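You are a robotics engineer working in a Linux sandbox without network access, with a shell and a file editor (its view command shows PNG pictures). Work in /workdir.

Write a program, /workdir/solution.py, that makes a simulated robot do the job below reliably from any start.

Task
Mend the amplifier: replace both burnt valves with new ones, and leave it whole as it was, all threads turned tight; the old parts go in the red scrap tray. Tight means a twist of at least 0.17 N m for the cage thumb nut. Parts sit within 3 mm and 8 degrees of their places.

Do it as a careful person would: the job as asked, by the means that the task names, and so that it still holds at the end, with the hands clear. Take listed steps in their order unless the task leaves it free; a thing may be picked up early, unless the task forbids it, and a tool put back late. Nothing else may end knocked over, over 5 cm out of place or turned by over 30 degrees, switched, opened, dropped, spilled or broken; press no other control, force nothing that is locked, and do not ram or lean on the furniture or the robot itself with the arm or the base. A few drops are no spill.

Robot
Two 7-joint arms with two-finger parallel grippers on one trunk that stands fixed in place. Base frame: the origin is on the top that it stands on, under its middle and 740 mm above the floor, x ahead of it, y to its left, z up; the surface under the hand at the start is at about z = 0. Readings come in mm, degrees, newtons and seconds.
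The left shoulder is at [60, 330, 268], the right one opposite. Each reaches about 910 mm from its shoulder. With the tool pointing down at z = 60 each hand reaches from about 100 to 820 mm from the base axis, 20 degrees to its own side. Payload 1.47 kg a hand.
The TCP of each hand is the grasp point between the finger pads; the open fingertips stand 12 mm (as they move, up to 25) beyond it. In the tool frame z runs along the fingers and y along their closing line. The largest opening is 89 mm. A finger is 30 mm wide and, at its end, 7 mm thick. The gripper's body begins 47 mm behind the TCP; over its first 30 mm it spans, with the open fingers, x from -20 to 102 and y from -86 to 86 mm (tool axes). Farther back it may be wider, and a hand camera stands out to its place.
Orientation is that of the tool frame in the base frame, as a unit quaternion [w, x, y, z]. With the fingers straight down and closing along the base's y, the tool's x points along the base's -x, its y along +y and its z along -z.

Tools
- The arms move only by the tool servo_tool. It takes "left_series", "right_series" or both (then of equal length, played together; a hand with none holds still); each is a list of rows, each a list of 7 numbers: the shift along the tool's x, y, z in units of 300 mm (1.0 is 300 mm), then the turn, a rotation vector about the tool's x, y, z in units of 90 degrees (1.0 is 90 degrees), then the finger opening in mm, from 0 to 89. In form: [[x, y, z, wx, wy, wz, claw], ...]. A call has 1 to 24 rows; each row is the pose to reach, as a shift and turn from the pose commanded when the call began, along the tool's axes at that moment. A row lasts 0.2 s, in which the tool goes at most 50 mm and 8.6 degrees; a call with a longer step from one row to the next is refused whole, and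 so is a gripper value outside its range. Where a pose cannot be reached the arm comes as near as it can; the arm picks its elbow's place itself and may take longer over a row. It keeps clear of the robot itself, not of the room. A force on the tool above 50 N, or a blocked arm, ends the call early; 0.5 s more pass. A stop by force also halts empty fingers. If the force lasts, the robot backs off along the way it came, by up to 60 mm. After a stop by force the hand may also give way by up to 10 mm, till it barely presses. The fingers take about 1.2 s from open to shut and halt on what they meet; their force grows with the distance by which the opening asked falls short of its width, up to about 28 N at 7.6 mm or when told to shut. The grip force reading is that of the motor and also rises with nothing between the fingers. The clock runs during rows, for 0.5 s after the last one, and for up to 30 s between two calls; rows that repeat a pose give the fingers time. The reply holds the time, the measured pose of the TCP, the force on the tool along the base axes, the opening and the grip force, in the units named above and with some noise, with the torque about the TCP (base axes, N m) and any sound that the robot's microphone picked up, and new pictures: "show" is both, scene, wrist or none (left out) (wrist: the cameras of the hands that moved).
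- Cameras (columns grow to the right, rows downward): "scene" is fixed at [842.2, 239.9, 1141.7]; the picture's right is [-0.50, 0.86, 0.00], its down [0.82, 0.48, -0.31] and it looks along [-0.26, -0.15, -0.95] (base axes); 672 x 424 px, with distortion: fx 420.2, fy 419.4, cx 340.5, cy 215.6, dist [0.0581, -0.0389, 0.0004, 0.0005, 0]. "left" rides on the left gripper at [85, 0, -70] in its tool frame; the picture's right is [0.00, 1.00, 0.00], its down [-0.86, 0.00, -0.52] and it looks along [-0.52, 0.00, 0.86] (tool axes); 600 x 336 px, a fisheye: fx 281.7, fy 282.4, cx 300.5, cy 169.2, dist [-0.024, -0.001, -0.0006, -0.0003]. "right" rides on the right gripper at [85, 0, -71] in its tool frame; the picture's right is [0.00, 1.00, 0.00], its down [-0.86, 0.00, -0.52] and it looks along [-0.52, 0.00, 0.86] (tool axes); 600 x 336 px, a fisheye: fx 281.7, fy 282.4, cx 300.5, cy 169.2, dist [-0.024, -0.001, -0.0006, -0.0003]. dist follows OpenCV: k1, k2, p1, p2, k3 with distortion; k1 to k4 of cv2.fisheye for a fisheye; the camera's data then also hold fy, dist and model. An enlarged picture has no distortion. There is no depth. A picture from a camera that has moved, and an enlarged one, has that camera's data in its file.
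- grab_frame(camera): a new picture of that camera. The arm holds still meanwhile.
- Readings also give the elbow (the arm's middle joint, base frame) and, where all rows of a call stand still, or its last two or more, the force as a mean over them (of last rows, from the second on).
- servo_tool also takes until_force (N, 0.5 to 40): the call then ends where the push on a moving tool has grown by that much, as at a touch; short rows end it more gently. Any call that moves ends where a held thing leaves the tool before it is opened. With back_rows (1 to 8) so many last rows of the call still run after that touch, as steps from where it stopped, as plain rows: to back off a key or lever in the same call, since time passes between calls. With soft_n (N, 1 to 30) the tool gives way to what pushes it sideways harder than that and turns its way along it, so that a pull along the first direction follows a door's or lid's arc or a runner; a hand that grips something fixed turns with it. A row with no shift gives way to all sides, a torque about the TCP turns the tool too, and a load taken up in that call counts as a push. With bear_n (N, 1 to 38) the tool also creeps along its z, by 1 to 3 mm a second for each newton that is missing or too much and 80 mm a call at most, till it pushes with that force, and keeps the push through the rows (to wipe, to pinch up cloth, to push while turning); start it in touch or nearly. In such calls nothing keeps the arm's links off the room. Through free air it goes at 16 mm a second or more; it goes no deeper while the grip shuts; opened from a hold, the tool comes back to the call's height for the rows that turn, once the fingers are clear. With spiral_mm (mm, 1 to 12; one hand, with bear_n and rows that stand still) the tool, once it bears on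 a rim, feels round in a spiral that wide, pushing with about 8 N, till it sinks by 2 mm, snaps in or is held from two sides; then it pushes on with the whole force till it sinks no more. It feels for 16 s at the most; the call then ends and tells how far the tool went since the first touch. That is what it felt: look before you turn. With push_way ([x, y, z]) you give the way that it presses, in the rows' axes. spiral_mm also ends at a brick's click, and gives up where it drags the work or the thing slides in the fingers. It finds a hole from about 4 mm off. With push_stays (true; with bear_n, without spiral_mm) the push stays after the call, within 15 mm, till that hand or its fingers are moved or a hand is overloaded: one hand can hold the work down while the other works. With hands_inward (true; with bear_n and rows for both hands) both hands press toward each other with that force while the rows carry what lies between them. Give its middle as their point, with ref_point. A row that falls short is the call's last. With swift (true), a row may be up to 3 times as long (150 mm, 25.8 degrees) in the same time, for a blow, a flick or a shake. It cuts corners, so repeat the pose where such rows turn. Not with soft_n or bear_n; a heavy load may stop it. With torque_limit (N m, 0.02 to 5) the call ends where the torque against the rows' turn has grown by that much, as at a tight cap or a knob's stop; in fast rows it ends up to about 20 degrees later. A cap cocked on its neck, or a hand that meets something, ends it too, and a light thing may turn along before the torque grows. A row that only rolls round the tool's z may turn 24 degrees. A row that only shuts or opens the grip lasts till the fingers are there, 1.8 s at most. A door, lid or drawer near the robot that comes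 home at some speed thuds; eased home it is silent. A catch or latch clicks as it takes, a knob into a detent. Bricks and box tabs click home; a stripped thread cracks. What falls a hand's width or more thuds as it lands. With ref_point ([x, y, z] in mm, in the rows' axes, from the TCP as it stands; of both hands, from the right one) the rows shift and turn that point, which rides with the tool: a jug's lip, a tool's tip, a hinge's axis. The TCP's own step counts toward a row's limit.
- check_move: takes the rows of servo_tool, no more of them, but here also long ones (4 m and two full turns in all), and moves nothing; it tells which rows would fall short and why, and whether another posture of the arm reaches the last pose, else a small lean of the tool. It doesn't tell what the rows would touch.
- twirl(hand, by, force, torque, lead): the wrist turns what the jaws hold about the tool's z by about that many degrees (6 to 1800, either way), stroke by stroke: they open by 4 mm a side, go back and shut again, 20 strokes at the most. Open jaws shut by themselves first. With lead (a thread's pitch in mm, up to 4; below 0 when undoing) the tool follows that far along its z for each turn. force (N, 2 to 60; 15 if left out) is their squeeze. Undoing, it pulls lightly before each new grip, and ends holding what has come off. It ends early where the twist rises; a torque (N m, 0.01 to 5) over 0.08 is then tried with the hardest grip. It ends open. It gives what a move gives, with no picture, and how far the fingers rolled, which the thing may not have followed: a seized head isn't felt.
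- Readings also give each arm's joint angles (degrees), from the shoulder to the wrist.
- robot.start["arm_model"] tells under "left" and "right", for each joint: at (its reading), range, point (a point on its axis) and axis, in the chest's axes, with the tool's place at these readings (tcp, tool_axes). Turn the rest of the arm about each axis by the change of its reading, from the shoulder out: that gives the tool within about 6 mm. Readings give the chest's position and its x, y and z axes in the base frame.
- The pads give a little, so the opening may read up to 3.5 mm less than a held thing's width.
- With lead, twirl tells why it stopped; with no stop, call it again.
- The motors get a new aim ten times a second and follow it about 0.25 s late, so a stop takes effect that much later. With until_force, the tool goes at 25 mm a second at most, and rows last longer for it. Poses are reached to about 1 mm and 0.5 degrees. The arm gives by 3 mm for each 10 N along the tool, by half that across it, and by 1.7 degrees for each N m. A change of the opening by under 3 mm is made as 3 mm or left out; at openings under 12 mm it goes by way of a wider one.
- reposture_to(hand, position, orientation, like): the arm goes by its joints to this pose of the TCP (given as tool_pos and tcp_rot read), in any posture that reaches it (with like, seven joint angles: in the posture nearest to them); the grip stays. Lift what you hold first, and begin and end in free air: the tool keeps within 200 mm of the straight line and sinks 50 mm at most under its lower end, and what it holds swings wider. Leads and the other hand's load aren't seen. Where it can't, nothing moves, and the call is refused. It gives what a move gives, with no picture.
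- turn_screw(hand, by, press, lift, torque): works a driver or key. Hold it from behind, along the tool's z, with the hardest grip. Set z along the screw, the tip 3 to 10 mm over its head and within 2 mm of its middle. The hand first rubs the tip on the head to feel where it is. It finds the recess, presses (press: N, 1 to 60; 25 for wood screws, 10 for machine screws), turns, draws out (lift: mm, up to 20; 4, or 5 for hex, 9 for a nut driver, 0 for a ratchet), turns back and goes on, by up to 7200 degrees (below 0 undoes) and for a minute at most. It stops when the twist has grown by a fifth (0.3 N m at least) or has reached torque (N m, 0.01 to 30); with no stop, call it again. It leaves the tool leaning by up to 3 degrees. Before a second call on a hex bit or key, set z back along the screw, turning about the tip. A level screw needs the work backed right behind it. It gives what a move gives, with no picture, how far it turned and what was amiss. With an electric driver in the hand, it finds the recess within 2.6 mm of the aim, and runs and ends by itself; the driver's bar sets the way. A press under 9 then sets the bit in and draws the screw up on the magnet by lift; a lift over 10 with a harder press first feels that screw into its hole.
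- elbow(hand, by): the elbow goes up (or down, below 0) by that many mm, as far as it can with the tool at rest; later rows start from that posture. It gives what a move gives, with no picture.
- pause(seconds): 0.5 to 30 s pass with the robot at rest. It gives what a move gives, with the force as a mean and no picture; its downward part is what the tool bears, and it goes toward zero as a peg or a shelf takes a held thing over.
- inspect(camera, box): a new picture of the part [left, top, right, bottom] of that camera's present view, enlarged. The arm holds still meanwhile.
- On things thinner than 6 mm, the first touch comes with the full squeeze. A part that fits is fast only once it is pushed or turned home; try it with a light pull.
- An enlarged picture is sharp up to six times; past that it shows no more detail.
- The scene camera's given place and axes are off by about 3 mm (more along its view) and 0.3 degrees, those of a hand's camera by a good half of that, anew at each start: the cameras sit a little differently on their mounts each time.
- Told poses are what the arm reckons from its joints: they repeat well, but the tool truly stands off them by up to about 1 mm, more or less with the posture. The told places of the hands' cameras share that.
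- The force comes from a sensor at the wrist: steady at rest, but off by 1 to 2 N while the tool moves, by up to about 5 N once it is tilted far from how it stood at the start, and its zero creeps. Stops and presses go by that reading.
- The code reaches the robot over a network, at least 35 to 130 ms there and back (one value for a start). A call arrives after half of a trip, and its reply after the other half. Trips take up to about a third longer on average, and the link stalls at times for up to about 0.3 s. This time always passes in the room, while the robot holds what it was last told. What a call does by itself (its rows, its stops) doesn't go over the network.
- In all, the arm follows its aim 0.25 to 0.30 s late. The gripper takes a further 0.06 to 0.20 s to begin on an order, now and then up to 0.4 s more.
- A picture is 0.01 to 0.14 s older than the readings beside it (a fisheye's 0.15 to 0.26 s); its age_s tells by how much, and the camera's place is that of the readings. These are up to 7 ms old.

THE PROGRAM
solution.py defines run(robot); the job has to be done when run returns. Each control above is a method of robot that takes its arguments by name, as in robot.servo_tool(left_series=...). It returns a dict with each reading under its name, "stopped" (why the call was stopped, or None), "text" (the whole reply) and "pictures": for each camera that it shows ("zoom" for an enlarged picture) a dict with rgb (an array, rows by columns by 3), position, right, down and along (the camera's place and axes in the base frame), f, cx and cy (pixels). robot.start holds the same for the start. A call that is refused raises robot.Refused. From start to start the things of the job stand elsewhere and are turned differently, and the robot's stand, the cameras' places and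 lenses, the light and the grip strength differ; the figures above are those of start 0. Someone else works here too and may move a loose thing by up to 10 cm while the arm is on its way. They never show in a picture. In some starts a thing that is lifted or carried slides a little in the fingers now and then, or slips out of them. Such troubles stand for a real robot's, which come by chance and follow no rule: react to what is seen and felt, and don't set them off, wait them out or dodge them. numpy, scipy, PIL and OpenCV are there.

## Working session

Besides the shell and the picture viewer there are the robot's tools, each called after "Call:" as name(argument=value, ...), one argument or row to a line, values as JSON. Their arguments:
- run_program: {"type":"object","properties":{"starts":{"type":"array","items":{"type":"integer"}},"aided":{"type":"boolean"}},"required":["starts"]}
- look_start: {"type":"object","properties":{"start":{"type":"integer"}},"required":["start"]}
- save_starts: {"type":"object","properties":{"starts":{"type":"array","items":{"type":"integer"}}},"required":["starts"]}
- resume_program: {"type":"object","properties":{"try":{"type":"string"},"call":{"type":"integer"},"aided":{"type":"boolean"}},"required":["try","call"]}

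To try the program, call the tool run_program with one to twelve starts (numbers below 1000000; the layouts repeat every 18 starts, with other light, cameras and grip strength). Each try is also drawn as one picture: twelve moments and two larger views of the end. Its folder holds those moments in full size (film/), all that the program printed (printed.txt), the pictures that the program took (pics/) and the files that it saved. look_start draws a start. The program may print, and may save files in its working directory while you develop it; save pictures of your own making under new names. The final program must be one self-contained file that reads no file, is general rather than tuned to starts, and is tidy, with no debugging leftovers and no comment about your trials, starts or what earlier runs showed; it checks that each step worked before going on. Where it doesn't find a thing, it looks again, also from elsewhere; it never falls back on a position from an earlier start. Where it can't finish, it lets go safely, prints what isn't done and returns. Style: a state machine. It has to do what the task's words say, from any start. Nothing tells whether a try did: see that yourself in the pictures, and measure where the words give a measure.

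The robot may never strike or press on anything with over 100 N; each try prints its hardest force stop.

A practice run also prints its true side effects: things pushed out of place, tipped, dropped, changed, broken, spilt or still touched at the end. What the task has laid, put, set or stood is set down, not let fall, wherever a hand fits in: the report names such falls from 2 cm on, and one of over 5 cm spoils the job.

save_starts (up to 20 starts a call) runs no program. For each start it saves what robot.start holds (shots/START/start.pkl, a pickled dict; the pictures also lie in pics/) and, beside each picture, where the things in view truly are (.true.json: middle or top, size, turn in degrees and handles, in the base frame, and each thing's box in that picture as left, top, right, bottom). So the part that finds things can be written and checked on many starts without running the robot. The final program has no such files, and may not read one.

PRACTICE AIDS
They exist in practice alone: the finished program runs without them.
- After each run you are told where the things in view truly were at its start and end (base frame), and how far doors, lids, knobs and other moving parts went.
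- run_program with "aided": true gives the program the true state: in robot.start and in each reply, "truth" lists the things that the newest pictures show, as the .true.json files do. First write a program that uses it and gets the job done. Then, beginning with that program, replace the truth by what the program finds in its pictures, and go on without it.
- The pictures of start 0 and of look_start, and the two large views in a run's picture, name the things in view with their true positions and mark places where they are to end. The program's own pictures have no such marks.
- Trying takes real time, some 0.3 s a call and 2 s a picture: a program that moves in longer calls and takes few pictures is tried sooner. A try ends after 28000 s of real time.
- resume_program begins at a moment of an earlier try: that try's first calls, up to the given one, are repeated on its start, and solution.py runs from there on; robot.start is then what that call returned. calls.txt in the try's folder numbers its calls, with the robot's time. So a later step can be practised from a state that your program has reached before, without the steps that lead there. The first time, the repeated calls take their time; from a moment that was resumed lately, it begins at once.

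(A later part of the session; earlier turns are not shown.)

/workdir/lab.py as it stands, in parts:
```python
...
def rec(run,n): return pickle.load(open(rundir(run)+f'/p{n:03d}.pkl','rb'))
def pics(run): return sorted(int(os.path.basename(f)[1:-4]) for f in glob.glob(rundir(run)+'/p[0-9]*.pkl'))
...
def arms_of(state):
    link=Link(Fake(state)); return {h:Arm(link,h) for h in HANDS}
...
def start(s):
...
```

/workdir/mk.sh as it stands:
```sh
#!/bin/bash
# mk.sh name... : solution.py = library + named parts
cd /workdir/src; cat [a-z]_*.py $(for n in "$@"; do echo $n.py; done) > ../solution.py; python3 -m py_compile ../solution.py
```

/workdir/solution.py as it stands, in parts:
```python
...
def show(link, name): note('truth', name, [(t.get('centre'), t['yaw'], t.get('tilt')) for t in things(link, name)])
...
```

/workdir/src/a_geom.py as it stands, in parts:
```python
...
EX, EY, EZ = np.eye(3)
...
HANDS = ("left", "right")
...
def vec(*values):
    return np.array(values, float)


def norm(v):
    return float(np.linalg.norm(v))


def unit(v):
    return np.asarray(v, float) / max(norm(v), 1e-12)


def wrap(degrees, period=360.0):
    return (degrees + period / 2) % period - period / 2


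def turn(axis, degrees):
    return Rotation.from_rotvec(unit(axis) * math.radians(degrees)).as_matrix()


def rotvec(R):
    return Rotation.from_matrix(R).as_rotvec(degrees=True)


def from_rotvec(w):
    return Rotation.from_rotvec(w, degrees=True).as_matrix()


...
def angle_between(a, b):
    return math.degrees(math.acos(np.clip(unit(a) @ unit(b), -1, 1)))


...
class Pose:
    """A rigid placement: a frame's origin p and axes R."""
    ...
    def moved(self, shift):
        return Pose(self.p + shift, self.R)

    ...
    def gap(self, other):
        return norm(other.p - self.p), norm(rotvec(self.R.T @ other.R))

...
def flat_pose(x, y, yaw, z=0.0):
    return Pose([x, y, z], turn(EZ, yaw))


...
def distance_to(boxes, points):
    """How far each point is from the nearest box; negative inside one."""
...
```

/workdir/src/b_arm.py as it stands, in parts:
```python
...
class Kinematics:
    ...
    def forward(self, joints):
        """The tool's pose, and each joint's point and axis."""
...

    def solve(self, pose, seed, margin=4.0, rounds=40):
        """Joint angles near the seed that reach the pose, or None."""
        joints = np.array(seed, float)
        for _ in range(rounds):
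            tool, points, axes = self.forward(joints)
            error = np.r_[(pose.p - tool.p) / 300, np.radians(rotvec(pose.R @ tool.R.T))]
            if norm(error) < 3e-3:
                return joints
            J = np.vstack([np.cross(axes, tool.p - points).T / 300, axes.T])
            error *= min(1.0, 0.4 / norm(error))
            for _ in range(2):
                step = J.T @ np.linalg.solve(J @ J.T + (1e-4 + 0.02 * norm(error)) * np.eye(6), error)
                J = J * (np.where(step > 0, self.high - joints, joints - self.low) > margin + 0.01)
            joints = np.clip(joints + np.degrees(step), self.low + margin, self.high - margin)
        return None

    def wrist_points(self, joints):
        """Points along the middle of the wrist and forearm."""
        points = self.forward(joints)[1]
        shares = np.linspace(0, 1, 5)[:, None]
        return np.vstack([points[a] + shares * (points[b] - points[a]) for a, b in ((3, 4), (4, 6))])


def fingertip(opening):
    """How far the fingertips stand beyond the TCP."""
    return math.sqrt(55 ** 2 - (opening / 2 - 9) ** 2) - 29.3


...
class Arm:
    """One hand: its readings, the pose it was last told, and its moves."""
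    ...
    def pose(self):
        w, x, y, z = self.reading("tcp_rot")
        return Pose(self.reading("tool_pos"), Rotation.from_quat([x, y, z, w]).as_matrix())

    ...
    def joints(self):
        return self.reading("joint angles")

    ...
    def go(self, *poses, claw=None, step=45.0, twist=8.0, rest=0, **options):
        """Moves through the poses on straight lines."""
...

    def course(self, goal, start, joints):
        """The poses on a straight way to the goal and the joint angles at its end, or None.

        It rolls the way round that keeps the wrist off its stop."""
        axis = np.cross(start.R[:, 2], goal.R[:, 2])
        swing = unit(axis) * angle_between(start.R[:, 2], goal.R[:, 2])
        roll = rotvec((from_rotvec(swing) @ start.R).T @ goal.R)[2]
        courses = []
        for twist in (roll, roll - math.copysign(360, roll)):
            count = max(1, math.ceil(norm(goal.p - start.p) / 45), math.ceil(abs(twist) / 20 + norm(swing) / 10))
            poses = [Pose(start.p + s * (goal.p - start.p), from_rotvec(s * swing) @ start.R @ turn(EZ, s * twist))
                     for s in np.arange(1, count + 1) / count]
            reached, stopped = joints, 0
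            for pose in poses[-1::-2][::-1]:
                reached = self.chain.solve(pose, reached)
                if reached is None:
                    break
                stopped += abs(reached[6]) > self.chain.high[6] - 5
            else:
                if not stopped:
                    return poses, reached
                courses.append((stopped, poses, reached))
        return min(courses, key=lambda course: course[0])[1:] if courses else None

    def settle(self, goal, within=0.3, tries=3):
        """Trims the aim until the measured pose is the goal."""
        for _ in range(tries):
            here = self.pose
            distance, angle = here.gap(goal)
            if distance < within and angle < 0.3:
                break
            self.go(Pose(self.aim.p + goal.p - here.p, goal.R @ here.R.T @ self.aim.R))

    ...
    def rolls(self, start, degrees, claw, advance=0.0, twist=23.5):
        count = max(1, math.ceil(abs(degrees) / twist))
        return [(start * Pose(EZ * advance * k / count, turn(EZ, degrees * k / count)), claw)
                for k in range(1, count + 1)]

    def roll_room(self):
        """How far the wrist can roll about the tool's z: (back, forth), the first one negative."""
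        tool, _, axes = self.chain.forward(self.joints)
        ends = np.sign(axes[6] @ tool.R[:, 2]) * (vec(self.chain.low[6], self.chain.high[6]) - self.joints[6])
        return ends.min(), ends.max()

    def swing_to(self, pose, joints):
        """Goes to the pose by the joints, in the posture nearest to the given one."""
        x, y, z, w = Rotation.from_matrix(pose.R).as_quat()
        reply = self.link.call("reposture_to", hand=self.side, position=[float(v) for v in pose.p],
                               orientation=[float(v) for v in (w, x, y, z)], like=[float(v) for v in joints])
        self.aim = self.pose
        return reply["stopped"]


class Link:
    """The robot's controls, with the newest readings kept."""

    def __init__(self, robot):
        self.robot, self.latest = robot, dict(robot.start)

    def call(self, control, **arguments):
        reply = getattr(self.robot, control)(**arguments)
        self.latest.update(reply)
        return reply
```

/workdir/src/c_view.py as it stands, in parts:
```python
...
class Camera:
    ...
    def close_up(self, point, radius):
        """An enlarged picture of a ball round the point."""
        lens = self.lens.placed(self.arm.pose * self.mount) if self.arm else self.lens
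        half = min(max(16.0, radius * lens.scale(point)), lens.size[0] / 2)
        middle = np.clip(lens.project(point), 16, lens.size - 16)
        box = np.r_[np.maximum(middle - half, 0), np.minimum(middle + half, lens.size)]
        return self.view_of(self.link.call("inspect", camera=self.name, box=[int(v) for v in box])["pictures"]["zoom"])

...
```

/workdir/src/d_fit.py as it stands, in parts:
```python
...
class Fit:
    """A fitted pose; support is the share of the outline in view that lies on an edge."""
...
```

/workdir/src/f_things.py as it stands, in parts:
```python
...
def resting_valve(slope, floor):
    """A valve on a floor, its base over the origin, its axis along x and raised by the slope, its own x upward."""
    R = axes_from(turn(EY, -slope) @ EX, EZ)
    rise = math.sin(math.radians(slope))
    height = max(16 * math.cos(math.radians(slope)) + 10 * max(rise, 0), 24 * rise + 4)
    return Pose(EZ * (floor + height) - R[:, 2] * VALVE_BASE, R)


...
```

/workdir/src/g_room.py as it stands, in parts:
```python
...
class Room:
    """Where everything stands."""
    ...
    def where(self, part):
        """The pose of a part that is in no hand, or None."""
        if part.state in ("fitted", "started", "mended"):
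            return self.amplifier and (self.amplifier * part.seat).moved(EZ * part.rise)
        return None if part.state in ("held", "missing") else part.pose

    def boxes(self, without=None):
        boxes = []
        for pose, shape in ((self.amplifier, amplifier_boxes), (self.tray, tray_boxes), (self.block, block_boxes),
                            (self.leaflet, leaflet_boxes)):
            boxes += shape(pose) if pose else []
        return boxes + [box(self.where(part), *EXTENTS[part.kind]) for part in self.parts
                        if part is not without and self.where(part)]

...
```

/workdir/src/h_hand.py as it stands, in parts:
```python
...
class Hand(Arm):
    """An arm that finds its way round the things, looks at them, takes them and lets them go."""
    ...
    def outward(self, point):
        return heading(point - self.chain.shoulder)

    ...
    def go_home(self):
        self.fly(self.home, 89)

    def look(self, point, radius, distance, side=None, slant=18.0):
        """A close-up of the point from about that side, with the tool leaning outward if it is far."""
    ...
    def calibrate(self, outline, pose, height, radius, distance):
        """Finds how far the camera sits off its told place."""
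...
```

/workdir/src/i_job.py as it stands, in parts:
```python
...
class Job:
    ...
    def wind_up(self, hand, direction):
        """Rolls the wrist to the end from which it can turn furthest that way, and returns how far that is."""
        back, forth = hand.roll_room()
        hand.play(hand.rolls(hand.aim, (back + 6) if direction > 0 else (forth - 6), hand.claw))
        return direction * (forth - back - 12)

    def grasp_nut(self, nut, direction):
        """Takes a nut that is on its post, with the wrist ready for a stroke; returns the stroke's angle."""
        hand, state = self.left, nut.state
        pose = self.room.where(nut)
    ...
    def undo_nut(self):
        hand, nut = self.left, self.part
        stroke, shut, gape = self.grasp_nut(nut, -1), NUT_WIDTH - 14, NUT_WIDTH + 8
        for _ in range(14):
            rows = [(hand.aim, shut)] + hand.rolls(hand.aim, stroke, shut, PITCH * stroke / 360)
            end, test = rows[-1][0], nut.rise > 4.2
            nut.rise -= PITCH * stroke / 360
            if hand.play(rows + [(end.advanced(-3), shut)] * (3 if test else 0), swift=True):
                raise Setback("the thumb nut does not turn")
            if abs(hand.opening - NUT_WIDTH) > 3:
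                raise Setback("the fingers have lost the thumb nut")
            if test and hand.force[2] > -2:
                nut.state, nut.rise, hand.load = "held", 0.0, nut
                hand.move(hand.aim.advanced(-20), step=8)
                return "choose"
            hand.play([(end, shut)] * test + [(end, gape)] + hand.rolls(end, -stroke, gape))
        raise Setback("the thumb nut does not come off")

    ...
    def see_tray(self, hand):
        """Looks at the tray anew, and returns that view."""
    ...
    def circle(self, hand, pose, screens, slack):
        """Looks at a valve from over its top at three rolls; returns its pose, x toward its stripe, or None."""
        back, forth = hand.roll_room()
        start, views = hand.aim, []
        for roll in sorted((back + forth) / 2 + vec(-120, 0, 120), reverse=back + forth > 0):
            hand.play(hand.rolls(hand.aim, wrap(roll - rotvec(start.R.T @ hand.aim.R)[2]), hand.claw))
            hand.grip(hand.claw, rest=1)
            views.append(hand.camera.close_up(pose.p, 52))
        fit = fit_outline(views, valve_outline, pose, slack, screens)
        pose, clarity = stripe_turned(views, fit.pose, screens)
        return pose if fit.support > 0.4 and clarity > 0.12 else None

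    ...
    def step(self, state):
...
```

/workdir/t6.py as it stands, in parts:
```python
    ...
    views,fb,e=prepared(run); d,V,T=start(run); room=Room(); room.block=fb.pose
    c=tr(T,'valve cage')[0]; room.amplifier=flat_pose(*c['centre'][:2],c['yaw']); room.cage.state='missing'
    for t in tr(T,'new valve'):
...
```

```bash
cd /workdir; cat > src/dev.py <<'E'


# ---- development only
import time, pickle, os, json, sys, glob, io, traceback
_call = Link.call
def note(*a):
    with open('trace.txt', 'a') as f: print(*a, file=f)
def _traced(self, control, **k):
    t = time.time()
    r = _call(self, control, **k)
    self.n = getattr(self, 'n', 0) + 1
    hs = [h for h in HANDS if h + '_series' in k or k.get('hand') == h]
    s = f"#{self.n} t={self.latest['time_s']:.1f} ({time.time()-t:.0f}r) {control[:5]}"
    for h in hs:
        L = self.latest
        s += f" {h[0]}[{len(k.get(h+'_series',[]))}] {L[h+'_tool_pos']} F{L[h+'_wrist_force']} T{L[h+'_wrist_torque']} op {L[h+'_opening']}/{L[h+'_grip_force']} j7 {L[h+'_joint angles'][6]}".replace(', ', ',')
    s += ''.join(f' {a}={b}' for a, b in k.items() if a in ('until_force', 'bear_n', 'spiral_mm', 'torque_limit'))
    ex = [l[:260] for l in r['text'].split('\n') if l and not l.startswith(('left_', 'right_', 'chest', 'time_s', 'left joints', 'right joints', 'truth'))]
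    if control in ('inspect', 'grab_frame'):
        key = 'zoom' if control == 'inspect' else k['camera']
        s += ' ' + k['camera']; ex = []
        pickle.dump({'pic': r['pictures'][key], 'camera': k['camera'], 'error': {h: a.camera.error for h, a in JOB[0].scene.arms.items()},
                     'state': {a: b for a, b in self.latest.items() if a not in ('pictures', 'arm_model')}}, open(f'p{self.n:03d}.pkl', 'wb'))
    note(s, *[e.replace('the force on the tool changed by as much as was asked; the commanded pose now lies on the row\'s line, as far along as the tool got', 'FORCE') for e in ex])
    return r
Link.call = _traced
JOB = []
def P(p): return f"{p.p.round(1).tolist()} yaw {p.yaw:.1f} z{p.R[:,2].round(3).tolist()}".replace(', ', ',')
_fit = fit_outline
def fit_outline(views, outline, pose, slack, *a, **k):
    f = _fit(views, outline, pose, slack, *a, **k)
    who = sys._getframe(1).f_code.co_name
    if who not in ('fit_loose_valve', '<genexpr>'):
        note(f"     fit {who} {outline.__name__} sup {f.support:.2f} seen {f.seen:.2f} moved {(f.pose.p-pose.p).round(1).tolist()} {pose.gap(f.pose)[1]:.1f}deg -> {P(f.pose)}")
    return f
def _logged(name, show):
    inner = globals()[name]
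    def outer(*a, **k):
        r = inner(*a, **k); note('     ', name, show(r)); return r
    globals()[name] = outer
_logged('mount_error', lambda r: None if r is None else r.round(2))
_logged('stripe_turned', lambda r: f"{P(r[0])} clarity {r[1]:.2f}")
_logged('fit_loose_valve', lambda r: [f"{m:.2f} {P(p)}" for m, p in r[:2]])
class _Pick(pickle.Pickler):
    def persistent_id(self, o): return 'robot' if o is JOB[0].link.robot else None
    def reducer_override(self, o):
        if isinstance(o, type) and o.__name__ in ('Job', 'Link', 'Room', 'Hand', 'Part', 'Pose', 'Camera', 'View', 'Kinematics'):
            return eval, (f"__import__('builtins').LIB['{o.__name__}']",)
        return NotImplemented
def load_job(path, robot):
    import builtins; builtins.LIB = globals()
    class U(pickle.Unpickler):
        def persistent_load(self, i): return robot
    return U(open(path, 'rb')).load()
_step = Job.step
def _stepped(self, state):
    JOB[:] = [self]
    if state != 'choose':
        n = getattr(self.link, 'n', 0)
        for v in [self.scene.lens, self.left.camera.lens, self.right.camera.lens]: v.blurred = {}
        _Pick(open(f'ck_{n:03d}_{state}.pkl', 'wb')).dump((self, state))
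        note(f'== {state} (call {n}) real {time.time()-T0:.0f}s', [p.state for p in self.room.parts])
        tr = [(t['name'][:9], t.get('centre'), t['yaw'], t.get('tilt')) for t in self.link.latest.get('truth', []) if t['name'] in ('new valve', 'cage thumb nut', 'valve cage', 'burnt valve', 'valve block')]
        if tr: note('     truth', str(tr).replace('.0', '').replace(', ', ','))
    if state in STOP_AT and getattr(self.link, 'n', 0) > N0[0]: print('stopping at', state); return None
    k = len(self.setbacks)
    nxt = _step(self, state)
    if len(self.setbacks) > k:
        note('!! SETBACK', state)
        if len(self.setbacks) - N0[1] >= MAX_SETBACKS: return None
    return nxt
Job.step = _stepped
T0 = time.time(); STOP_AT = (); RESUME = None; MAX_SETBACKS = 1; N0 = [0, 0]
_run = run
def run(robot):
    if not RESUME:
        pickle.dump(dict(robot.start), open('start.pkl', 'wb'))
        return _run(robot)
    job, state = load_job(glob.glob('/workdir/runs/' + RESUME + '*')[0], robot)
    job.link.latest.update(robot.start); N0[:] = job.link.n, len(job.setbacks); JOB[:] = [job]
    state = globals().get('FIX', lambda j, s: s)(job, state)
    while state: state = job.step(state)
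E
cat > mock.py <<'E'
"""Kinematic dry run: no physics, fits succeed at their guess."""
import sys
import lab
from lab import *
G=vars(lab)
class Mock:
    def __init__(s,n):
        s.start,s.V,s.T=start(n); s.now=dict(s.start); s.t=0; s.width={'left':0,'right':0}; s.calls=0
        arms=arms_of(s.start); s.chain={h:a.chain for h,a in arms.items()}; s.aim={h:a.pose for h,a in arms.items()}; s.worst=[]
    def servo_tool(s,**k):
        h='left' if 'left_series' in k else 'right'; base=s.aim[h]; j=np.array(s.now[h+'_joint angles']); last=np.zeros(7); s.calls+=1
        assert 1<=len(k[h+'_series'])<=24
        for r in k[h+'_series']:
            r=np.array(r); f=3 if k.get('swift') else 1
            d=norm(r[:3]-last[:3])*300; a=norm(rotvec(from_rotvec(last[3:6]*90).T@from_rotvec(r[3:6]*90)))
            pure=d<1e-3 and norm(r[3:5]-last[3:5])<1e-4
            assert d<=50*f and a<=(24 if pure and f==1 else 8.6*f),(d,a,k.keys()); last=r
            assert 0<=r[6]<=89
            p=base*Pose(r[:3]*300,from_rotvec(r[3:6]*90)); q=s.chain[h].solve(p,j,0.5)
            if q is None: s.worst.append((s.calls,h,p.p.round()))
            else: j=q
            s.t+=0.2
        s.aim[h]=p; x,y,z,w=Rotation.from_matrix(p.R).as_quat(); s.t+=.6
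        if r[6]>s.width[h]: s.width[h]=0
        s.now.update({h+'_tool_pos':list(p.p),h+'_tcp_rot':[w,x,y,z],h+'_joint angles':list(j),h+'_opening':max(r[6],s.width[h]),'time_s':s.t})
        tight='torque_limit' in k and JOB.part.rise<0.9
        return dict(s.now,stopped='torque' if tight else None)
    def inspect(s,camera,box): return dict(s.now,pictures={'zoom':s.start['pictures'][camera]})
    def grab_frame(s,camera): return dict(s.now,pictures={camera:s.start['pictures'][camera]})
real_fit=fit_outline
G['fit_outline']=lambda views,outline,pose,*a,**k: Fit(pose,0.8,1.0)
G['mount_error']=lambda *a: vec(.01,0,0)
G['stripe_turned']=lambda v,p,s: (p*flat_pose(0,0,-90 if abs(p.R[2,2])>.9 else np.random.uniform(-180,180)),.3)
_take=Hand.take
def take(self,part,pose,tool,width):
    self.link.robot.width[self.side]=0; self._w=width; g=self.grip
    def grip(c,rest=0): self.link.robot.width[self.side]=width; return g(c,rest)
    self.grip=grip; _take(self,part,pose,tool,width); del self.grip
Hand.take=take
_grip=Arm.play
def play(self,steps,**k):
    if steps and steps[-1][1]<13: self.link.robot.width[self.side]=24.8
    return _grip(self,steps,**k)
Hand.play=play
def feel(self,goal,force):
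    who=sys._getframe(1).f_code.co_name
    up={'set_down':10,'lower_onto':4+(6 if self.load and self.load.kind=='nut' else 0)}.get(who,0)
    self.go(goal.moved(EZ*up),step=5); return up>0
Hand.feel=feel
_furn=Room.furnish; _map=Room.map_floor
def furnish(self,views):
    T=JOB.link.robot.T; V=list(JOB.link.robot.V.values()); _furn(self,V)
    c=tr(T,'valve cage')[0]; self.amplifier=flat_pose(*c['centre'][:2],c['yaw']); return True
Room.furnish=furnish; Room.map_floor=lambda self,v:_map(self,list(JOB.link.robot.V.values()))
def find_valves(self):
    self.left.go_home(); self.right.look(self.room.block.p,300,400,100); self.right.calibrate(block_outline,self.room.block,23,130,240)
    for v,t in zip(self.room.new,tr(self.link.robot.T,'new valve')):
        c=np.array(t['centre'],float)
        if t['tilt']==0: v.state,v.pose='standing',flat_pose(*c[:2],t['yaw'],54)
        else:
            v.state='loose'; slope=90-t['tilt'] if t['tilt']<80 else -2
            ps=[Pose(c,(flat_pose(0,0,t['yaw']+a)*resting_valve(slope,0)).R) for a in (FLIP*90,0,180,45,135)]
            v.pose=next((p for p in ps if distance_to(self.room.boxes(v),p(np.outer([-28,0,28],EZ))).min()>11),ps[0])
    return 'choose'
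Job.find_valves=find_valves
def see_lying(self,hand,near,floor,screens):
    for sw in (70,-70): hand.look(near*(1,1,0)+EZ*18,95,230,hand.outward(near)+sw,16)
Job.see_lying=see_lying
Job.check_tray=lambda self:(self.see_tray(self.left),'choose')[1]
FLIP=1
if __name__=='__main__':
  for n in [int(a) for a in sys.argv[1:]]:
    t0=time.time(); np.random.seed(n); FLIP=1 if n<18 else -1; robot=Mock(n); JOB=job=Job(robot); state='survey'; seq=[]
    while state:
        t1=time.time()
        if state!='choose': seq.append(state)
        if state=='fetch_part': seq[-1]+=str(job.part.pose.p[:2].round().astype(int).tolist())
        state=job.step(state)
        if time.time()-t1>8: seq[-1]+=f'<{time.time()-t1:.0f}s>'
        if job.setbacks: break
    print(n,'OK' if not job.setbacks else 'FAIL',f'sim {robot.t:.0f}s calls {robot.calls} cpu {time.time()-t0:.0f}s',' '.join(s for s in seq if '<' in s or '[' in s or s in('set_aside',)),seq[-1],robot.worst[:2],flush=True)
E
nproc; timeout 550 python3 mock.py 3
```

```text
2Traceback (most recent call last):
  File "/workdir/mock.py", line 78, in <module>
    state=job.step(state)
  File "i_job", line 556, in step
  File "i_job", line 147, in undo_nut
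TypeError: can't multiply sequence by non-int of type 'numpy.bool'
```

```bash
cd /workdir; sed -i 's/end, test = rows\[-1\]\[0\], nut.rise > 4.2/end, test = rows[-1][0], bool(nut.rise > 4.2)/' src/i_job.py; timeout 550 python3 mock.py 3
```

```text
hand_over: the left hand has no grip with which to plug the valve in
3 FAIL sim 280s calls 129 cpu 22s  hand_over [(126, 'left', array([512., -64., 326.])), (126, 'left', array([512., -64., 326.]))]
```

```bash
cd /workdir; python3 - <<'E'
s=open('src/i_job.py').read()
old=s[s.index('        back, forth = hand.roll_room()\n        start, views'):s.index('        fit = fit_outline(views, valve_outline, pose, slack, screens)')]
new='''        back, forth = hand.roll_room()
        way, views = math.copysign(120, back + forth), []
        for roll in ((back + forth) / 2 - way, way, way):
            rows = hand.rolls(hand.aim, roll, hand.claw)
            hand.play(rows + rows[-1:] * 2)
            views.append(hand.camera.close_up(pose.p, 52))
'''
s=s.replace(old,new)
open('src/i_job.py','w').write(s)
E
timeout 550 python3 mock.py 3
```

```text
3 OK sim 484s calls 219 cpu 24s fetch_part[614, 174] fetch_part[374, -30] fetch_part[374, -102] finish []
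```

```bash
cd /workdir; (timeout 570 python3 mock.py 0 1 2 4 5 6 7 8 9 > m_a.txt 2>&1 &) ; timeout 570 python3 mock.py 10 11 12 13 14 15 16 17 > m_b.txt 2>&1; sleep 20; cat m_a.txt m_b.txt
```

```text
0 OK sim 519s calls 241 cpu 30s set_aside fetch_part[434, 414] fetch_part[674, 234] fetch_part[674, 306] finish []
1 OK sim 523s calls 241 cpu 31s set_aside fetch_part[518, 246] fetch_part[422, 258] fetch_part[434, 114] finish []
2 OK sim 508s calls 233 cpu 27s set_aside fetch_part[422, 42] fetch_part[398, 186] fetch_part[434, 306] finish []
4 OK sim 506s calls 233 cpu 24s set_aside fetch_part[302, 246] fetch_part[650, 234] fetch_part[458, 294] finish []
5 OK sim 508s calls 233 cpu 24s set_aside fetch_part[422, 126] fetch_part[434, 294] fetch_part[494, 258] finish []
pull_valve: the left hand finds no way to [583.  38. 191.]
6 FAIL sim 185s calls 76 cpu 18s  pull_valve [(76, 'left', array([564., 371., 177.])), (76, 'left', array([564., 371., 213.]))]
7 OK sim 515s calls 241 cpu 28s set_aside fetch_part[410, -42] fetch_part[638, 198] fetch_part[578, 246] finish []
8 OK sim 484s calls 220 cpu 24s fetch_part[326, 330] fetch_part[602, 90] fetch_part[602, 162] finish []
9 OK sim 497s calls 223 cpu 25s fetch_part[362, -186] fetch_part[446, 354] fetch_part[518, 390] finish []
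10 OK sim 531s calls 244 cpu 29s set_aside fetch_part[326, -162] fetch_part[386, 186] fetch_part[434, 282] finish []
scrap: the left camera gets no view of [586. 384.  15.]
11 FAIL sim 198s calls 82 cpu 22s  scrap []
fetch_part: the left hand finds no way to [ 338. -162.  135.]
12 FAIL sim 345s calls 162 cpu 30s set_aside fetch_part[338, -162] fetch_part[338, -162] []
13 OK sim 522s calls 241 cpu 28s set_aside fetch_part[410, 42] fetch_part[410, 198] fetch_part[446, 282] finish []
14 OK sim 524s calls 241 cpu 25s set_aside fetch_part[458, 54] fetch_part[434, -102] fetch_part[470, 198] finish []
fit_nut: the left hand finds no way to [641.  25. 218.]
15 FAIL sim 419s calls 193 cpu 24s fetch_part[482, 90] fetch_part[518, 234] fetch_part[446, 234] fit_nut [(85, 'left', array([544., 443., 117.])), (85, 'left', array([544., 443.,  76.]))]
fit_nut: the left hand finds no way to [618.  -1. 218.]
16 FAIL sim 471s calls 225 cpu 32s set_aside set_aside fetch_part[434, 30] fetch_part[662, 234] fetch_part[386, 174] fit_nut []
fetch_lying: the new valve lies where the hand cannot take it
17 FAIL sim 295s calls 134 cpu 30s set_aside fetch_lying []
```

```bash
cd /workdir; cat > dbg.py <<'E'
import mock,sys,lab
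from mock import *
n=int(sys.argv[1]); np.random.seed(n); robot=Mock(n); mock.JOB=job=Job(robot); state='survey'
while state:
    if state!='choose' and len(sys.argv)>2: print(state,job.left.joints.round(),job.right.joints.round())
    last=state; state=job.step(state)
    if job.setbacks: break
for h in (job.left,job.right): print(n,last,h.side,h.pose.p.round(),round(h.pose.yaw),h.joints.round())
E
(for n in 6 11 12; do python3 dbg.py $n; done > m_a.txt 2>&1 &); for n in 15 16; do python3 dbg.py $n; done; python3 dbg.py 17 v | tail -22; cat m_a.txt
python3 - <<'E'
from lab import *
for run in ('010_start17','012_start43'):
  for n in pics(run)[::2]:
    st=rec(run,n)['state']; a=arms_of(st)
    for h in HANDS[:1 if run[:3]=='010' else 2]: print(run,n,h,a[h].pose.p.round(),round(a[h].pose.yaw),a[h].joints.round(),st[h+'_elbow'])
E
```

```text
fit_nut: the left hand finds no way to [641.  25. 218.]
15 fit_nut left [420. 380. 360.] 0 [ 76. -50. -51. 114. -37. 101.  30.]
15 fit_nut right [ 420. -380.  360.] 0 [ 62. -39. -47. 115. -28.  93.  20.]
fit_nut: the left hand finds no way to [618.  -1. 218.]
16 fit_nut left [420. 380. 360.] 0 [ 87. -61. -50. 112. -45. 110.  38.]
16 fit_nut right [ 420. -380.  360.] 0 [ 142.   24. -157.  117.    9.   86.  -17.]
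undo_nut [ 44.  39. -35.  70.  22.  77.  91.] [ 46. -31. -39. 116. -19.  89.  11.]
park [ 48.  37. -53.  86.  30.  73. 158.] [ 46. -31. -39. 116. -19.  89.  11.]
undo_nut [ 49.  12. -44. 135.  14.  37. -43.] [ 46. -31. -39. 116. -19.  89.  11.]
park [ 60.  56. -70.  70.  51.  86. 158.] [ 46. -31. -39. 116. -19.  89.  11.]
lift_cage [ 54.  24. -60. 129.  32.  43. -12.] [ 46. -31. -39. 116. -19.  89.  11.]
park [ 43.  34. -41.  74.  22.  80. -85.] [ 46. -31. -39. 116. -19.  89.  11.]
pull_valve [ 67.  11. -45. 124.  11.  48. -74.] [ 46. -31. -39. 116. -19.  89.  11.]
scrap [ 44.  33. -44.  77.  23.  79. -88.] [ 46. -31. -39. 116. -19.  89.  11.]
check_tray [  37.   35.  -47.  129.  165.   39. -145.] [ 46. -31. -39. 116. -19.  89.  11.]
pull_valve [ 17.  34. -43.  77.  23.  77. -13.] [ 46. -31. -39. 116. -19.  89.  11.]
scrap [ 32.  32. -20.  72.  11.  78. -76.] [ 46. -31. -39. 116. -19.  89.  11.]
check_tray [  -2.   26.  -16.  126.  158.   36. -161.] [ 46. -31. -39. 116. -19.  89.  11.]
find_valves [ -2.  28. -14.  78.   7.  75.  -4.] [ 46. -31. -39. 116. -19.  89.  11.]
fetch_lying [  5. -22. -10. 117.  -4.  85.  -4.] [  44.   36.  -42.   83.   25.   71. -110.]
set_aside [  5. -22. -10. 117.  -4.  85.  -4.] [ 98.  53. -74. 128.  72.  33.  75.]
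fetch_lying [  5. -22. -10. 117.  -4.  85.  -4.] [105.  13. -85. 125.  16.  55.  60.]
hand_over [  5. -22. -10. 117.  -4.  85.  -4.] [ 73.  19. -52. 131.  26.  37. -18.]
plug [  31.   15.   -0.  100.   57.   58. -102.] [ 62. -40. -47. 115. -28.  94.  20.]
fetch_lying [ 41.  35. -32.  79.  19.  71.  64.] [ 62. -40. -47. 115. -28.  94.  20.]
fetch_lying: the new valve lies where the hand cannot take it
17 fetch_lying left [420. 380. 360.] 0 [ 41. -29. -37. 116. -17.  88.   9.]
17 fetch_lying right [ 420. -380.  360.] 0 [ 62. -40. -47. 115. -28.  94.  20.]
pull_valve: the left hand finds no way to [583.  38. 191.]
6 pull_valve left [529. 361. 224.] 4 [ 165.    8. -171.  128. -172.   -7.  173.]
6 pull_valve right [ 420. -380.  360.] 0 [ 21. -24. -22. 117.  -9.  86.   1.]
scrap: the left camera gets no view of [586. 384.  15.]
11 scrap left [470.  54. 248.] -88 [  55.   43.  -45.   63. -151.  -85.  108.]
11 scrap right [ 420. -380.  360.] 0 [ 31. -26. -29. 117. -13.  87.   5.]
fetch_part: the left hand finds no way to [ 338. -162.  135.]
12 fetch_part left [420. 380. 360.] 0 [-128.  -33.   84.   88. -147.  -94.  138.]
12 fetch_part right [ 420. -380.  360.] 0 [ 64. -41. -48. 115. -29.  94.  21.]
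010_start17 98 left [650. 190. 202.] 92 [ 60.  52. -74.  81.  50.  83.  79.] [225.1, 149.1, 438.1]
010_start17 108 left [650. 192. 131.] 92 [ 60.  56. -70.  86.  54.  76.  76.] [230.1, 135.9, 417.0]
010_start17 111 left [650. 192. 262.] 92 [ 56.  49. -75.  72.  46.  91.  81.] [229.9, 169.0, 450.9]
010_start17 115 left [540. -60. 301.] 45 [ 73.  47. -68.  60.  43.  96.  64.] [171.9, 127.0, 455.1]
010_start17 118 left [540. -60. 301.] 45 [ 73.  47. -68.  60.  43.  96.  64.] [171.9, 127.0, 455.1]
010_start17 128 left [610. 562. 243.] -45 [  -8.   26.  -39.  100.   73.   80. -119.] [215.9, 387.0, 515.0]
010_start17 131 left [651. 139. 199.] -88 [ 38.  34. -28.  78.  16.  72. -79.] [235.1, 225.0, 485.2]
010_start17 142 left [652. 140. 260.] -88 [ 36.  33. -27.  70.  15.  80. -78.] [234.8, 233.1, 487.9]
010_start17 148 left [661. 442.  75.] -45 [  -8.   36.  -19.  108.   89.   60. -133.] [268.2, 376.0, 476.0]
010_start17 154 left [651. 167. 261.] 2 [ 29.  30. -20.  73.  10.  79.  12.] [233.0, 253.9, 498.0]
010_start17 157 left [650. 191. 150.] 2 [ 28.  31. -19.  89.  11.  62.   9.] [239.9, 254.1, 492.1]
010_start17 161 left [651. 166. 260.] 92 [ 38.  32. -34.  73.  18.  80.  98.] [228.9, 233.0, 492.9]
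010_start17 164 left [650. 192. 150.] 92 [ 38.  34. -32.  88.  20.  63.  93.] [235.9, 229.0, 485.8]
012_start43 2 left [410. 291. 342.] 180 [  48.  -30.  -32.  121.  -15.   85. -158.] [9.0, 429.0, 544.1]
012_start43 2 right [ 550. -223.  310.] 100 [ 32.   5. -21.  98.   2.  78. -89.] [131.9, -306.8, 556.0]
012_start43 6 left [410. 291. 342.] 180 [  48.  -30.  -32.  121.  -15.   85. -158.] [9.0, 429.0, 544.1]
012_start43 6 right [ 649. -301.  173.] -70 [ 42.  36. -52.  91.  30.  68.  55.] [234.9, -227.1, 486.1]
012_start43 10 left [410. 291. 342.] 180 [  48.  -30.  -32.  121.  -15.   85. -158.] [9.0, 429.0, 544.1]
012_start43 10 right [ 453. -199.  174.] -70 [ 43.  -7. -24. 134.  -4.  53.  91.] [82.1, -339.0, 564.9]
012_start43 14 left [482. 139. 214.] -45 [ 32.  -0.  -8. 120.  -0.  61. -20.] [106.0, 309.0, 561.0]
012_start43 14 right [ 453. -199.  174.] -70 [ 43.  -7. -24. 134.  -4.  53.  91.] [82.1, -339.0, 564.9]
012_start43 17 left [496. 124. 214.] 135 [ 32.   3.  -7. 116.   1.  61. 160.] [122.0, 299.0, 558.0]
012_start43 17 right [ 453. -199.  174.] -70 [ 43.  -7. -24. 134.  -4.  53.  91.] [82.1, -339.0, 564.9]
```

```bash
cd /workdir; python3 - <<'E'
s=open('src/b_arm.py').read()
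old=s[s.index('    def solve(self'):s.index('    def wrist_points')]
new='''    def solve(self, pose, seed, margin=4.0):
        """Joint angles near the seed, the elbow a little higher, that reach the pose; or None. The last joint is left free."""
        joints = np.array(seed, float)
        low, high = np.r_[self.low[:6] + margin, -720], np.r_[self.high[:6] - margin, 720]
        joints[2] *= 0.9
        for _ in range(40):
            tool, points, axes = self.forward(joints)
            error = np.r_[(pose.p - tool.p) / 300, np.radians(rotvec(pose.R @ tool.R.T))]
            if norm(error) < 3e-3:
                return joints
            J = np.vstack([np.cross(axes, tool.p - points).T / 300, axes.T])
            error *= min(1.0, 0.4 / norm(error))
            for _ in range(2):
                step = J.T @ np.linalg.solve(J @ J.T + (1e-4 + 0.02 * norm(error)) * np.eye(6), error)
                J = J * (np.where(step > 0, high - joints, joints - low) > 0.01)
            joints = np.clip(joints + np.degrees(step), low, high)
        return None

'''
s=s.replace(old,new)
old=s[s.index('    def wrist_points'):s.index('def fingertip')]
s=s.replace(old,'\n')
old=s[s.index('    def course(self'):s.index('    def settle(self')]
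new='''    def course(self, goal, start, joints):
        """The poses on a straight way to the goal and the joint angles at its end, or None.

        It rolls the way round that keeps the wrist off its stop, and never lets the wrist straighten out."""
        swing = unit(np.cross(start.R[:, 2], goal.R[:, 2])) * angle_between(start.R[:, 2], goal.R[:, 2])
        roll = rotvec((from_rotvec(swing) @ start.R).T @ goal.R)[2]

        def way(twist):
            count = max(1, math.ceil(norm(goal.p - start.p) / 45), math.ceil(abs(twist) / 20 + norm(swing) / 10))
            return [Pose(start.p + s * (goal.p - start.p), from_rotvec(s * swing) @ start.R @ turn(EZ, s * twist))
                    for s in np.arange(1, count + 1) / count]

        least_bend = min(18.0, joints[5])
        for pose in way(roll)[-1::-2][::-1]:
            joints = self.chain.solve(pose, joints)
            if joints is None or joints[5] < least_bend:
                return None
        tool, _, axes = self.chain.forward(joints)
        roll += (wrap(joints[6]) - joints[6]) * np.sign(axes[6] @ tool.R[:, 2])
        joints[6] = wrap(joints[6])
        return (way(roll), joints) if abs(joints[6]) < self.chain.high[6] else None

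'''
s=s.replace(old,new)
old=s[s.index('    def swing_to'):s.index('class Link')]
s=s.replace(old,'\n')
open('src/b_arm.py','w').write(s)
s=open('mock.py').read()
s=s.replace("if q is None: s.worst","if q is None or abs(q[6])>178: s.worst")
s=s.replace("else: j=q","if q is not None: j=q")
open('mock.py','w').write(s)
E
(timeout 570 python3 mock.py 6 11 12 > m_a.txt 2>&1 &) ; timeout 570 python3 mock.py 15 16 17; cat m_a.txt
```

```text
15 OK sim 488s calls 221 cpu 24s fetch_part[482, 90] fetch_part[518, 234] fetch_part[446, 234] finish []
16 OK sim 546s calls 254 cpu 33s set_aside set_aside fetch_part[434, 18] fetch_part[662, 234] fetch_part[374, 162] finish []
fetch_lying: the new valve lies where the hand cannot take it
17 FAIL sim 297s calls 134 cpu 31s set_aside fetch_lying []
6 OK sim 474s calls 213 cpu 22s fetch_part[434, 18] fetch_part[422, 174] fetch_part[350, 162] finish []
11 OK sim 476s calls 212 cpu 23s fetch_part[626, 186] fetch_part[434, 330] fetch_part[362, 342] finish []
12 OK sim 528s calls 241 cpu 31s set_aside fetch_part[338, -162] fetch_part[446, 378] fetch_part[662, 342] finish []
```

```bash
cd /workdir; ./mk.sh dev
```

```text
(no output)
```

Call:
run_program(
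  starts=[3],
  aided=true,
)

```text
start 3: the program ran to its end; ended at 672 s after 328 calls; force stops 0; side effects: none; picture: runs/013_start3/film.png
truly, at the start (base frame, mm): amplifier chassis middle [495.0, 60.0, 77.0], turned 112.0 degrees; valve cage middle [489.0, 57.0, 96.0], turned 112.0 degrees; new valve middle [608.0, -277.0, 54.0], turned 85.0 degrees; new valve middle [518.0, -187.0, 16.0], turned -98.0 degrees; cage thumb nut middle [514.0, -6.0, 149.0], turned 112.0 degrees; cage thumb nut middle [464.0, 120.0, 149.0], turned 112.0 degrees; burnt valve middle [498.0, 33.0, 84.0], turned 112.0 degrees; burnt valve middle [479.0, 81.0, 84.0], turned 112.0 degrees; red scrap tray top [615.0, 391.0, 3.0], turned 94.0 degrees; amplifier leaflet middle [217.0, -18.0, 133.0], turned 86.0 degrees
truly, at the end (base frame, mm): amplifier chassis middle [495.0, 60.0, 77.0], turned 112.0 degrees; valve cage middle [489.0, 57.0, 96.0], turned 111.0 degrees; new valve middle [480.0, 82.0, 84.0], turned 112.0 degrees; new valve middle [499.0, 33.0, 84.0], turned 112.0 degrees; cage thumb nut middle [514.0, -6.0, 149.0], turned -45.0 degrees; cage thumb nut middle [464.0, 120.0, 149.0], turned -68.0 degrees; burnt valve middle [575.0, 399.0, 18.0], turned 136.0 degrees; burnt valve middle [619.0, 391.0, 18.0], turned 118.0 degrees; red scrap tray top [615.0, 391.0, 3.0], turned 94.0 degrees; green band t-shirt middle [412.0, -544.0, 46.0], its own corners (two of the hem, then the upper outer ends) [[313.0, -501.0, 2.0], [345.0, -519.0, 1.0], [315.0, -583.0, 30.0], [315.0, -569.0, 4.0]], the middle of its top edge [470.0, -565.0, 79.0], 13% lying open; orange jack plug middle [348.0, 446.0, 16.0], turned 1.0 degrees; orange jack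 plug middle [314.0, 446.0, 16.0], turned 0.0 degrees; blue jack plug middle [274.0, 446.0, 16.0], turned 178.0 degrees; blue jack plug middle [240.0, 446.0, 16.0], turned 1.0 degrees; red scrap tray middle [615.0, 391.0, 15.0], turned 94.0 degrees; orange patch cord middle [331.0, 564.0, 12.0]
```

```bash
cd /workdir; cat runs/013_start3/printed.txt; grep -c . runs/013_start3/trace.txt; grep -v "^#\|truth" runs/013_start3/trace.txt | cut -c1-190 | sed "s/'fitted'/F/g; s/'missing'/?/g; s/'loose'/L/g; s/'scrapped'/S/g; s/'mended'/M/g"
```

```text
435
== survey (call 0) real 0s [F, F, F, F, F, ?, ?]
== measure (call 8) real 25s [F, F, F, F, F, ?, ?]
     fit mount_error nut_outline sup 0.82 seen 1.00 moved [-1.3, -7.4, 0.0] 0.0deg -> [463.9,120.2,142.5] yaw 111.7 z[-0.0,-0.0,1.0]
     fit mount_error nut_outline sup 0.79 seen 1.00 moved [-2.5, -7.0, -0.0] 0.0deg -> [462.7,120.6,142.5] yaw 111.7 z[-0.0,0.0,1.0]
     fit mount_error nut_outline sup 0.72 seen 1.00 moved [-1.8, -5.7, 0.0] 0.0deg -> [463.4,121.9,142.5] yaw 111.7 z[-0.0,-0.0,1.0]
      mount_error [-1.63  0.61  2.71]
     fit measure nut_outline sup 0.79 seen 1.00 moved [-1.9, -7.0, -0.0] 0.0deg -> [463.3,120.6,142.5] yaw 111.7 z[0.0,0.0,1.0]
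     fit measure nut_outline sup 0.88 seen 1.00 moved [-2.2, -7.0, 0.0] 0.0deg -> [513.2,-5.8,142.5] yaw 111.7 z[0.0,-0.0,1.0]
== undo_nut (call 16) real 42s [F, F, F, F, F, ?, ?]
     fit sight nut_outline sup 0.79 seen 1.00 moved [-0.1, 0.1, -0.0] 0.0deg -> [463.2,120.8,142.5] yaw 111.6 z[-0.0,0.0,1.0]
== park (call 38) real 213s ['held', F, F, F, F, ?, ?]
     fit see_load nut_outline sup 0.94 seen 0.71 moved [1.6, -1.7, -1.8] 1.1deg -> [464.6,118.6,170.2] yaw 89.2 z[0.016,-0.014,1.0]
== undo_nut (call 44) real 255s [L, F, F, F, F, ?, ?]
     fit sight nut_outline sup 0.79 seen 1.00 moved [-0.2, -0.1, -0.0] 0.0deg -> [513.0,-5.9,142.5] yaw 111.6 z[0.0,-0.0,1.0]
== park (call 67) real 399s [L, 'held', F, F, F, ?, ?]
     fit see_load nut_outline sup 0.92 seen 0.87 moved [0.6, -1.4, -0.8] 1.5deg -> [513.4,-6.7,171.4] yaw 89.5 z[0.017,-0.019,1.0]
== lift_cage (call 73) real 436s [L, L, F, F, F, ?, ?]
     fit sight cage_outline sup 0.84 seen 1.00 moved [0.1, -0.5, -0.0] 0.0deg -> [488.4,56.9,50.0] yaw 111.5 z[-0.0,0.0,1.0]
== park (call 82) real 457s [L, L, 'held', F, F, ?, ?]
     fit see_load cage_outline sup 0.89 seen 0.88 moved [-0.4, -0.1, 0.3] 0.1deg -> [487.6,56.9,168.3] yaw 111.8 z[0.001,-0.0,1.0]
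== pull_valve (call 88) real 483s [L, L, L, F, F, ?, ?]
     fit check_amplifier <lambda> sup 0.66 seen 0.52 moved [1.5, -0.3, -0.0] 0.6deg -> [489.7,57.1,-0.0] yaw 112.2 z[0.0,0.0,1.0]
== scrap (call 98) real 511s [L, L, L, 'held', F, ?, ?]
     fit see_load valve_outline sup 0.61 seen 0.93 moved [-0.1, 1.4, -1.4] 3.7deg -> [477.4,83.3,215.2] yaw 21.6 z[-0.024,0.059,0.998]
     fit see_tray tray_outline sup 0.90 seen 1.00 moved [2.4, 5.3, 0.0] 0.2deg -> [616.5,388.5,-0.0] yaw 93.9 z[0.0,0.0,1.0]
== check_tray (call 106) real 540s [L, L, L, S, F, ?, ?]
     fit see_tray tray_outline sup 0.96 seen 1.00 moved [-0.5, 5.3, -0.0] 0.0deg -> [616.0,393.8,-0.0] yaw 93.9 z[0.0,0.0,1.0]
      fit_loose_valve ['0.96 [618.9,389.7,11.4] yaw -143.5 z[-0.799,-0.594,-0.09]', '0.76 [621.5,390.5,22.8] yaw 39.9 z[-0.704,-0.578,0.413]']
== pull_valve (call 108) real 546s [L, L, L, S, F, ?, ?]
     fit check_amplifier <lambda> sup 0.67 seen 0.53 moved [1.0, -0.1, 0.0] 0.6deg -> [489.2,57.3,0.0] yaw 112.1 z[-0.0,-0.0,1.0]
== scrap (call 115) real 570s [L, L, L, S, 'held', ?, ?]
     fit see_load valve_outline sup 0.60 seen 0.89 moved [-0.5, 1.2, -0.7] 3.6deg -> [497.1,35.0,215.4] yaw 21.6 z[-0.02,0.054,0.998]
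     fit see_tray tray_outline sup 0.91 seen 1.00 moved [0.4, -0.2, 0.0] 0.1deg -> [616.4,393.6,-0.0] yaw 93.8 z[-0.0,0.0,1.0]
== check_tray (call 123) real 592s [L, L, L, S, S, ?, ?]
     fit see_tray tray_outline sup 1.00 seen 1.00 moved [-0.1, 0.2, 0.0] 0.1deg -> [616.3,393.9,-0.0] yaw 93.9 z[-0.0,0.0,1.0]
      fit_loose_valve ['0.94 [598.3,401.6,32.6] yaw 108.0 z[0.226,-0.719,0.658]', '0.92 [575.8,398.6,20.0] yaw -128.2 z[-0.672,-0.74,-0.031]']
      fit_loose_valve ['1.07 [617.6,392.2,17.9] yaw -143.8 z[-0.8,-0.598,-0.044]', '0.94 [631.1,399.2,36.5] yaw 59.7 z[-0.36,-0.4,0.843]']
== find_valves (call 125) real 598s [L, L, L, S, S, ?, ?]
     fit find_valves block_outline sup 0.88 seen 1.00 moved [1.4, 2.9, -0.0] 0.4deg -> [612.8,-239.0,0.0] yaw 85.3 z[0.0,0.0,1.0]
     fit mount_error block_outline sup 0.89 seen 1.00 moved [-3.0, -2.8, 0.0] 0.1deg -> [609.7,-241.8,0.0] yaw 85.4 z[0.0,0.0,1.0]
     fit mount_error block_outline sup 0.89 seen 1.00 moved [0.5, -0.5, 0.0] 0.0deg -> [613.3,-239.5,0.0] yaw 85.3 z[0.0,0.0,1.0]
     fit mount_error block_outline sup 0.88 seen 1.00 moved [0.8, 0.1, -0.0] 0.1deg -> [613.6,-238.9,0.0] yaw 85.4 z[0.0,0.0,1.0]
      mount_error [-1.47 -2.01  0.98]
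     fit find_valves block_outline sup 0.88 seen 1.00 moved [-1.2, -1.8, -0.0] 0.0deg -> [611.6,-240.8,0.0] yaw 85.3 z[0.0,0.0,1.0]
     fit find_valves valve_outline sup 0.06 seen 1.00 moved [0.8, -0.8, 0.0] 1.6deg -> [615.4,-204.7,54.0] yaw 85.3 z[0.026,-0.011,1.0]
     fit find_valves valve_outline sup 0.70 seen 1.00 moved [-0.1, 0.8, 0.0] 0.9deg -> [608.5,-276.9,54.0] yaw 85.3 z[-0.007,0.014,1.0]
      fit_loose_valve ['0.13 [518.4,-527.0,25.2] yaw 110.3 z[0.273,-0.91,0.314]', '0.08 [510.9,-512.7,40.4] yaw 90.1 z[0.019,-0.527,0.85]']
      fit_loose_valve ['0.03 [508.3,-469.5,16.4] yaw 39.5 z[0.786,0.613,-0.082]', '-0.01 [495.3,-488.8,37.7] yaw 135.0 z[0.4,-0.448,0.799]']
      fit_loose_valve ['0.01 [840.0,-377.5,32.3] yaw 12.0 z[-0.766,-0.191,0.614]', '-0.02 [836.3,-392.9,16.6] yaw -151.6 z[-0.884,-0.456,-0.1]']
      fit_loose_valve ['0.77 [518.8,-187.2,16.8] yaw 175.6 z[-0.994,0.09,-0.062]', '0.56 [521.0,-185.8,23.0] yaw -9.8 z[-0.949,0.182,0.256]']
== fetch_standing (call 150) real 679s [L, L, L, S, S, 'standing', L]
     fit circle valve_outline sup 0.55 seen 1.00 moved [0.3, 0.1, 0.0] 1.0deg -> [608.7,-276.9,54.0] yaw 85.3 z[-0.006,-0.004,1.0]
      stripe_turned [608.7,-276.9,54.0] yaw -4.3 z[-0.006,-0.004,1.0] clarity 0.60
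== plug (call 166) real 718s [L, L, L, S, S, 'held', L]
     fit see_load valve_outline sup 0.65 seen 0.94 moved [0.4, -0.0, -0.4] 3.2deg -> [480.3,80.6,207.1] yaw 21.5 z[0.006,0.057,0.998]
     fit plug socket_outline sup 1.00 seen 1.00 moved [1.0, -0.8, -0.0] 0.1deg -> [479.7,80.8,54.0] yaw 21.7 z[-0.0,0.0,1.0]
== fetch_lying (call 178) real 761s [L, L, L, S, S, M, L]
     fit fetch_lying valve_outline sup 0.69 seen 1.00 moved [-1.2, -0.3, -0.0] 0.6deg -> [517.6,-187.5,15.3] yaw 175.4 z[-0.996,0.079,-0.035]
== hand_over (call 188) real 788s [L, L, L, S, S, M, 'held']
     fit see_load valve_outline sup 0.54 seen 0.91 moved [0.6, -1.3, 0.2] 0.7deg -> [500.6,-131.4,270.5] yaw -76.9 z[0.133,0.766,0.629]
     fit circle valve_outline sup 0.52 seen 0.84 moved [-1.0, 1.7, -0.4] 0.8deg -> [499.6,-129.7,270.2] yaw -76.6 z[0.136,0.774,0.619]
      stripe_turned [499.6,-129.7,270.2] yaw 150.0 z[0.136,0.774,0.619] clarity 0.68
== plug (call 207) real 847s [L, L, L, S, S, M, 'held']
     fit see_load valve_outline sup 0.65 seen 0.93 moved [0.4, 0.2, -0.1] 2.6deg -> [498.3,32.4,208.6] yaw 21.6 z[0.041,-0.014,0.999]
     fit plug socket_outline sup 1.00 seen 1.00 moved [-0.1, 0.2, 0.0] 0.0deg -> [497.8,33.4,54.0] yaw 21.6 z[-0.0,0.0,1.0]
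== fetch_part (call 219) real 888s [L, L, L, S, S, M, M]
     fit sight cage_outline sup 1.00 seen 1.00 moved [0.6, -0.1, 0.0] 0.1deg -> [626.4,162.1,0.0] yaw 104.8 z[0.0,-0.0,1.0]
== fit_cage (call 228) real 907s [L, L, 'held', S, S, M, M]
     fit see_load cage_outline sup 0.93 seen 0.94 moved [-0.8, 0.2, -0.1] 0.2deg -> [487.0,57.5,167.2] yaw 111.9 z[0.006,-0.003,1.0]
== fetch_part (call 238) real 943s [L, L, M, S, S, M, M]
     fit sight nut_outline sup 0.86 seen 1.00 moved [-0.2, -1.4, -0.0] 0.0deg -> [373.7,-31.4,-0.0] yaw -105.0 z[-0.0,0.0,1.0]
== fit_nut (call 247) real 964s ['held', L, M, S, S, M, M]
     fit see_load nut_outline sup 0.96 seen 0.76 moved [0.0, -0.6, -1.7] 1.6deg -> [463.8,119.8,188.0] yaw 81.0 z[0.021,-0.013,1.0]
     fit fit_nut stud_outline sup 0.92 seen 1.00 moved [0.4, -0.4, -0.0] 0.0deg -> [463.7,120.3,142.5] yaw 111.6 z[-0.0,0.0,1.0]
== fetch_part (call 282) real 1280s [M, L, M, S, S, M, M]
     fit sight nut_outline sup 0.63 seen 1.00 moved [-0.3, -0.5, -0.0] 0.0deg -> [374.0,-102.4,-0.0] yaw -89.8 z[0.0,0.0,1.0]
== fit_nut (call 291) real 1304s [M, 'held', M, S, S, M, M]
     fit see_load nut_outline sup 0.94 seen 0.86 moved [-0.2, -0.5, -1.0] 2.0deg -> [514.8,-5.9,189.9] yaw 97.6 z[0.021,-0.024,0.999]
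     fit fit_nut stud_outline sup 0.91 seen 1.00 moved [0.5, -0.4, 0.0] 0.0deg -> [513.7,-6.3,142.5] yaw 111.6 z[0.0,0.0,1.0]
== finish (call 326) real 1630s [M, M, M, S, S, M, M]
```

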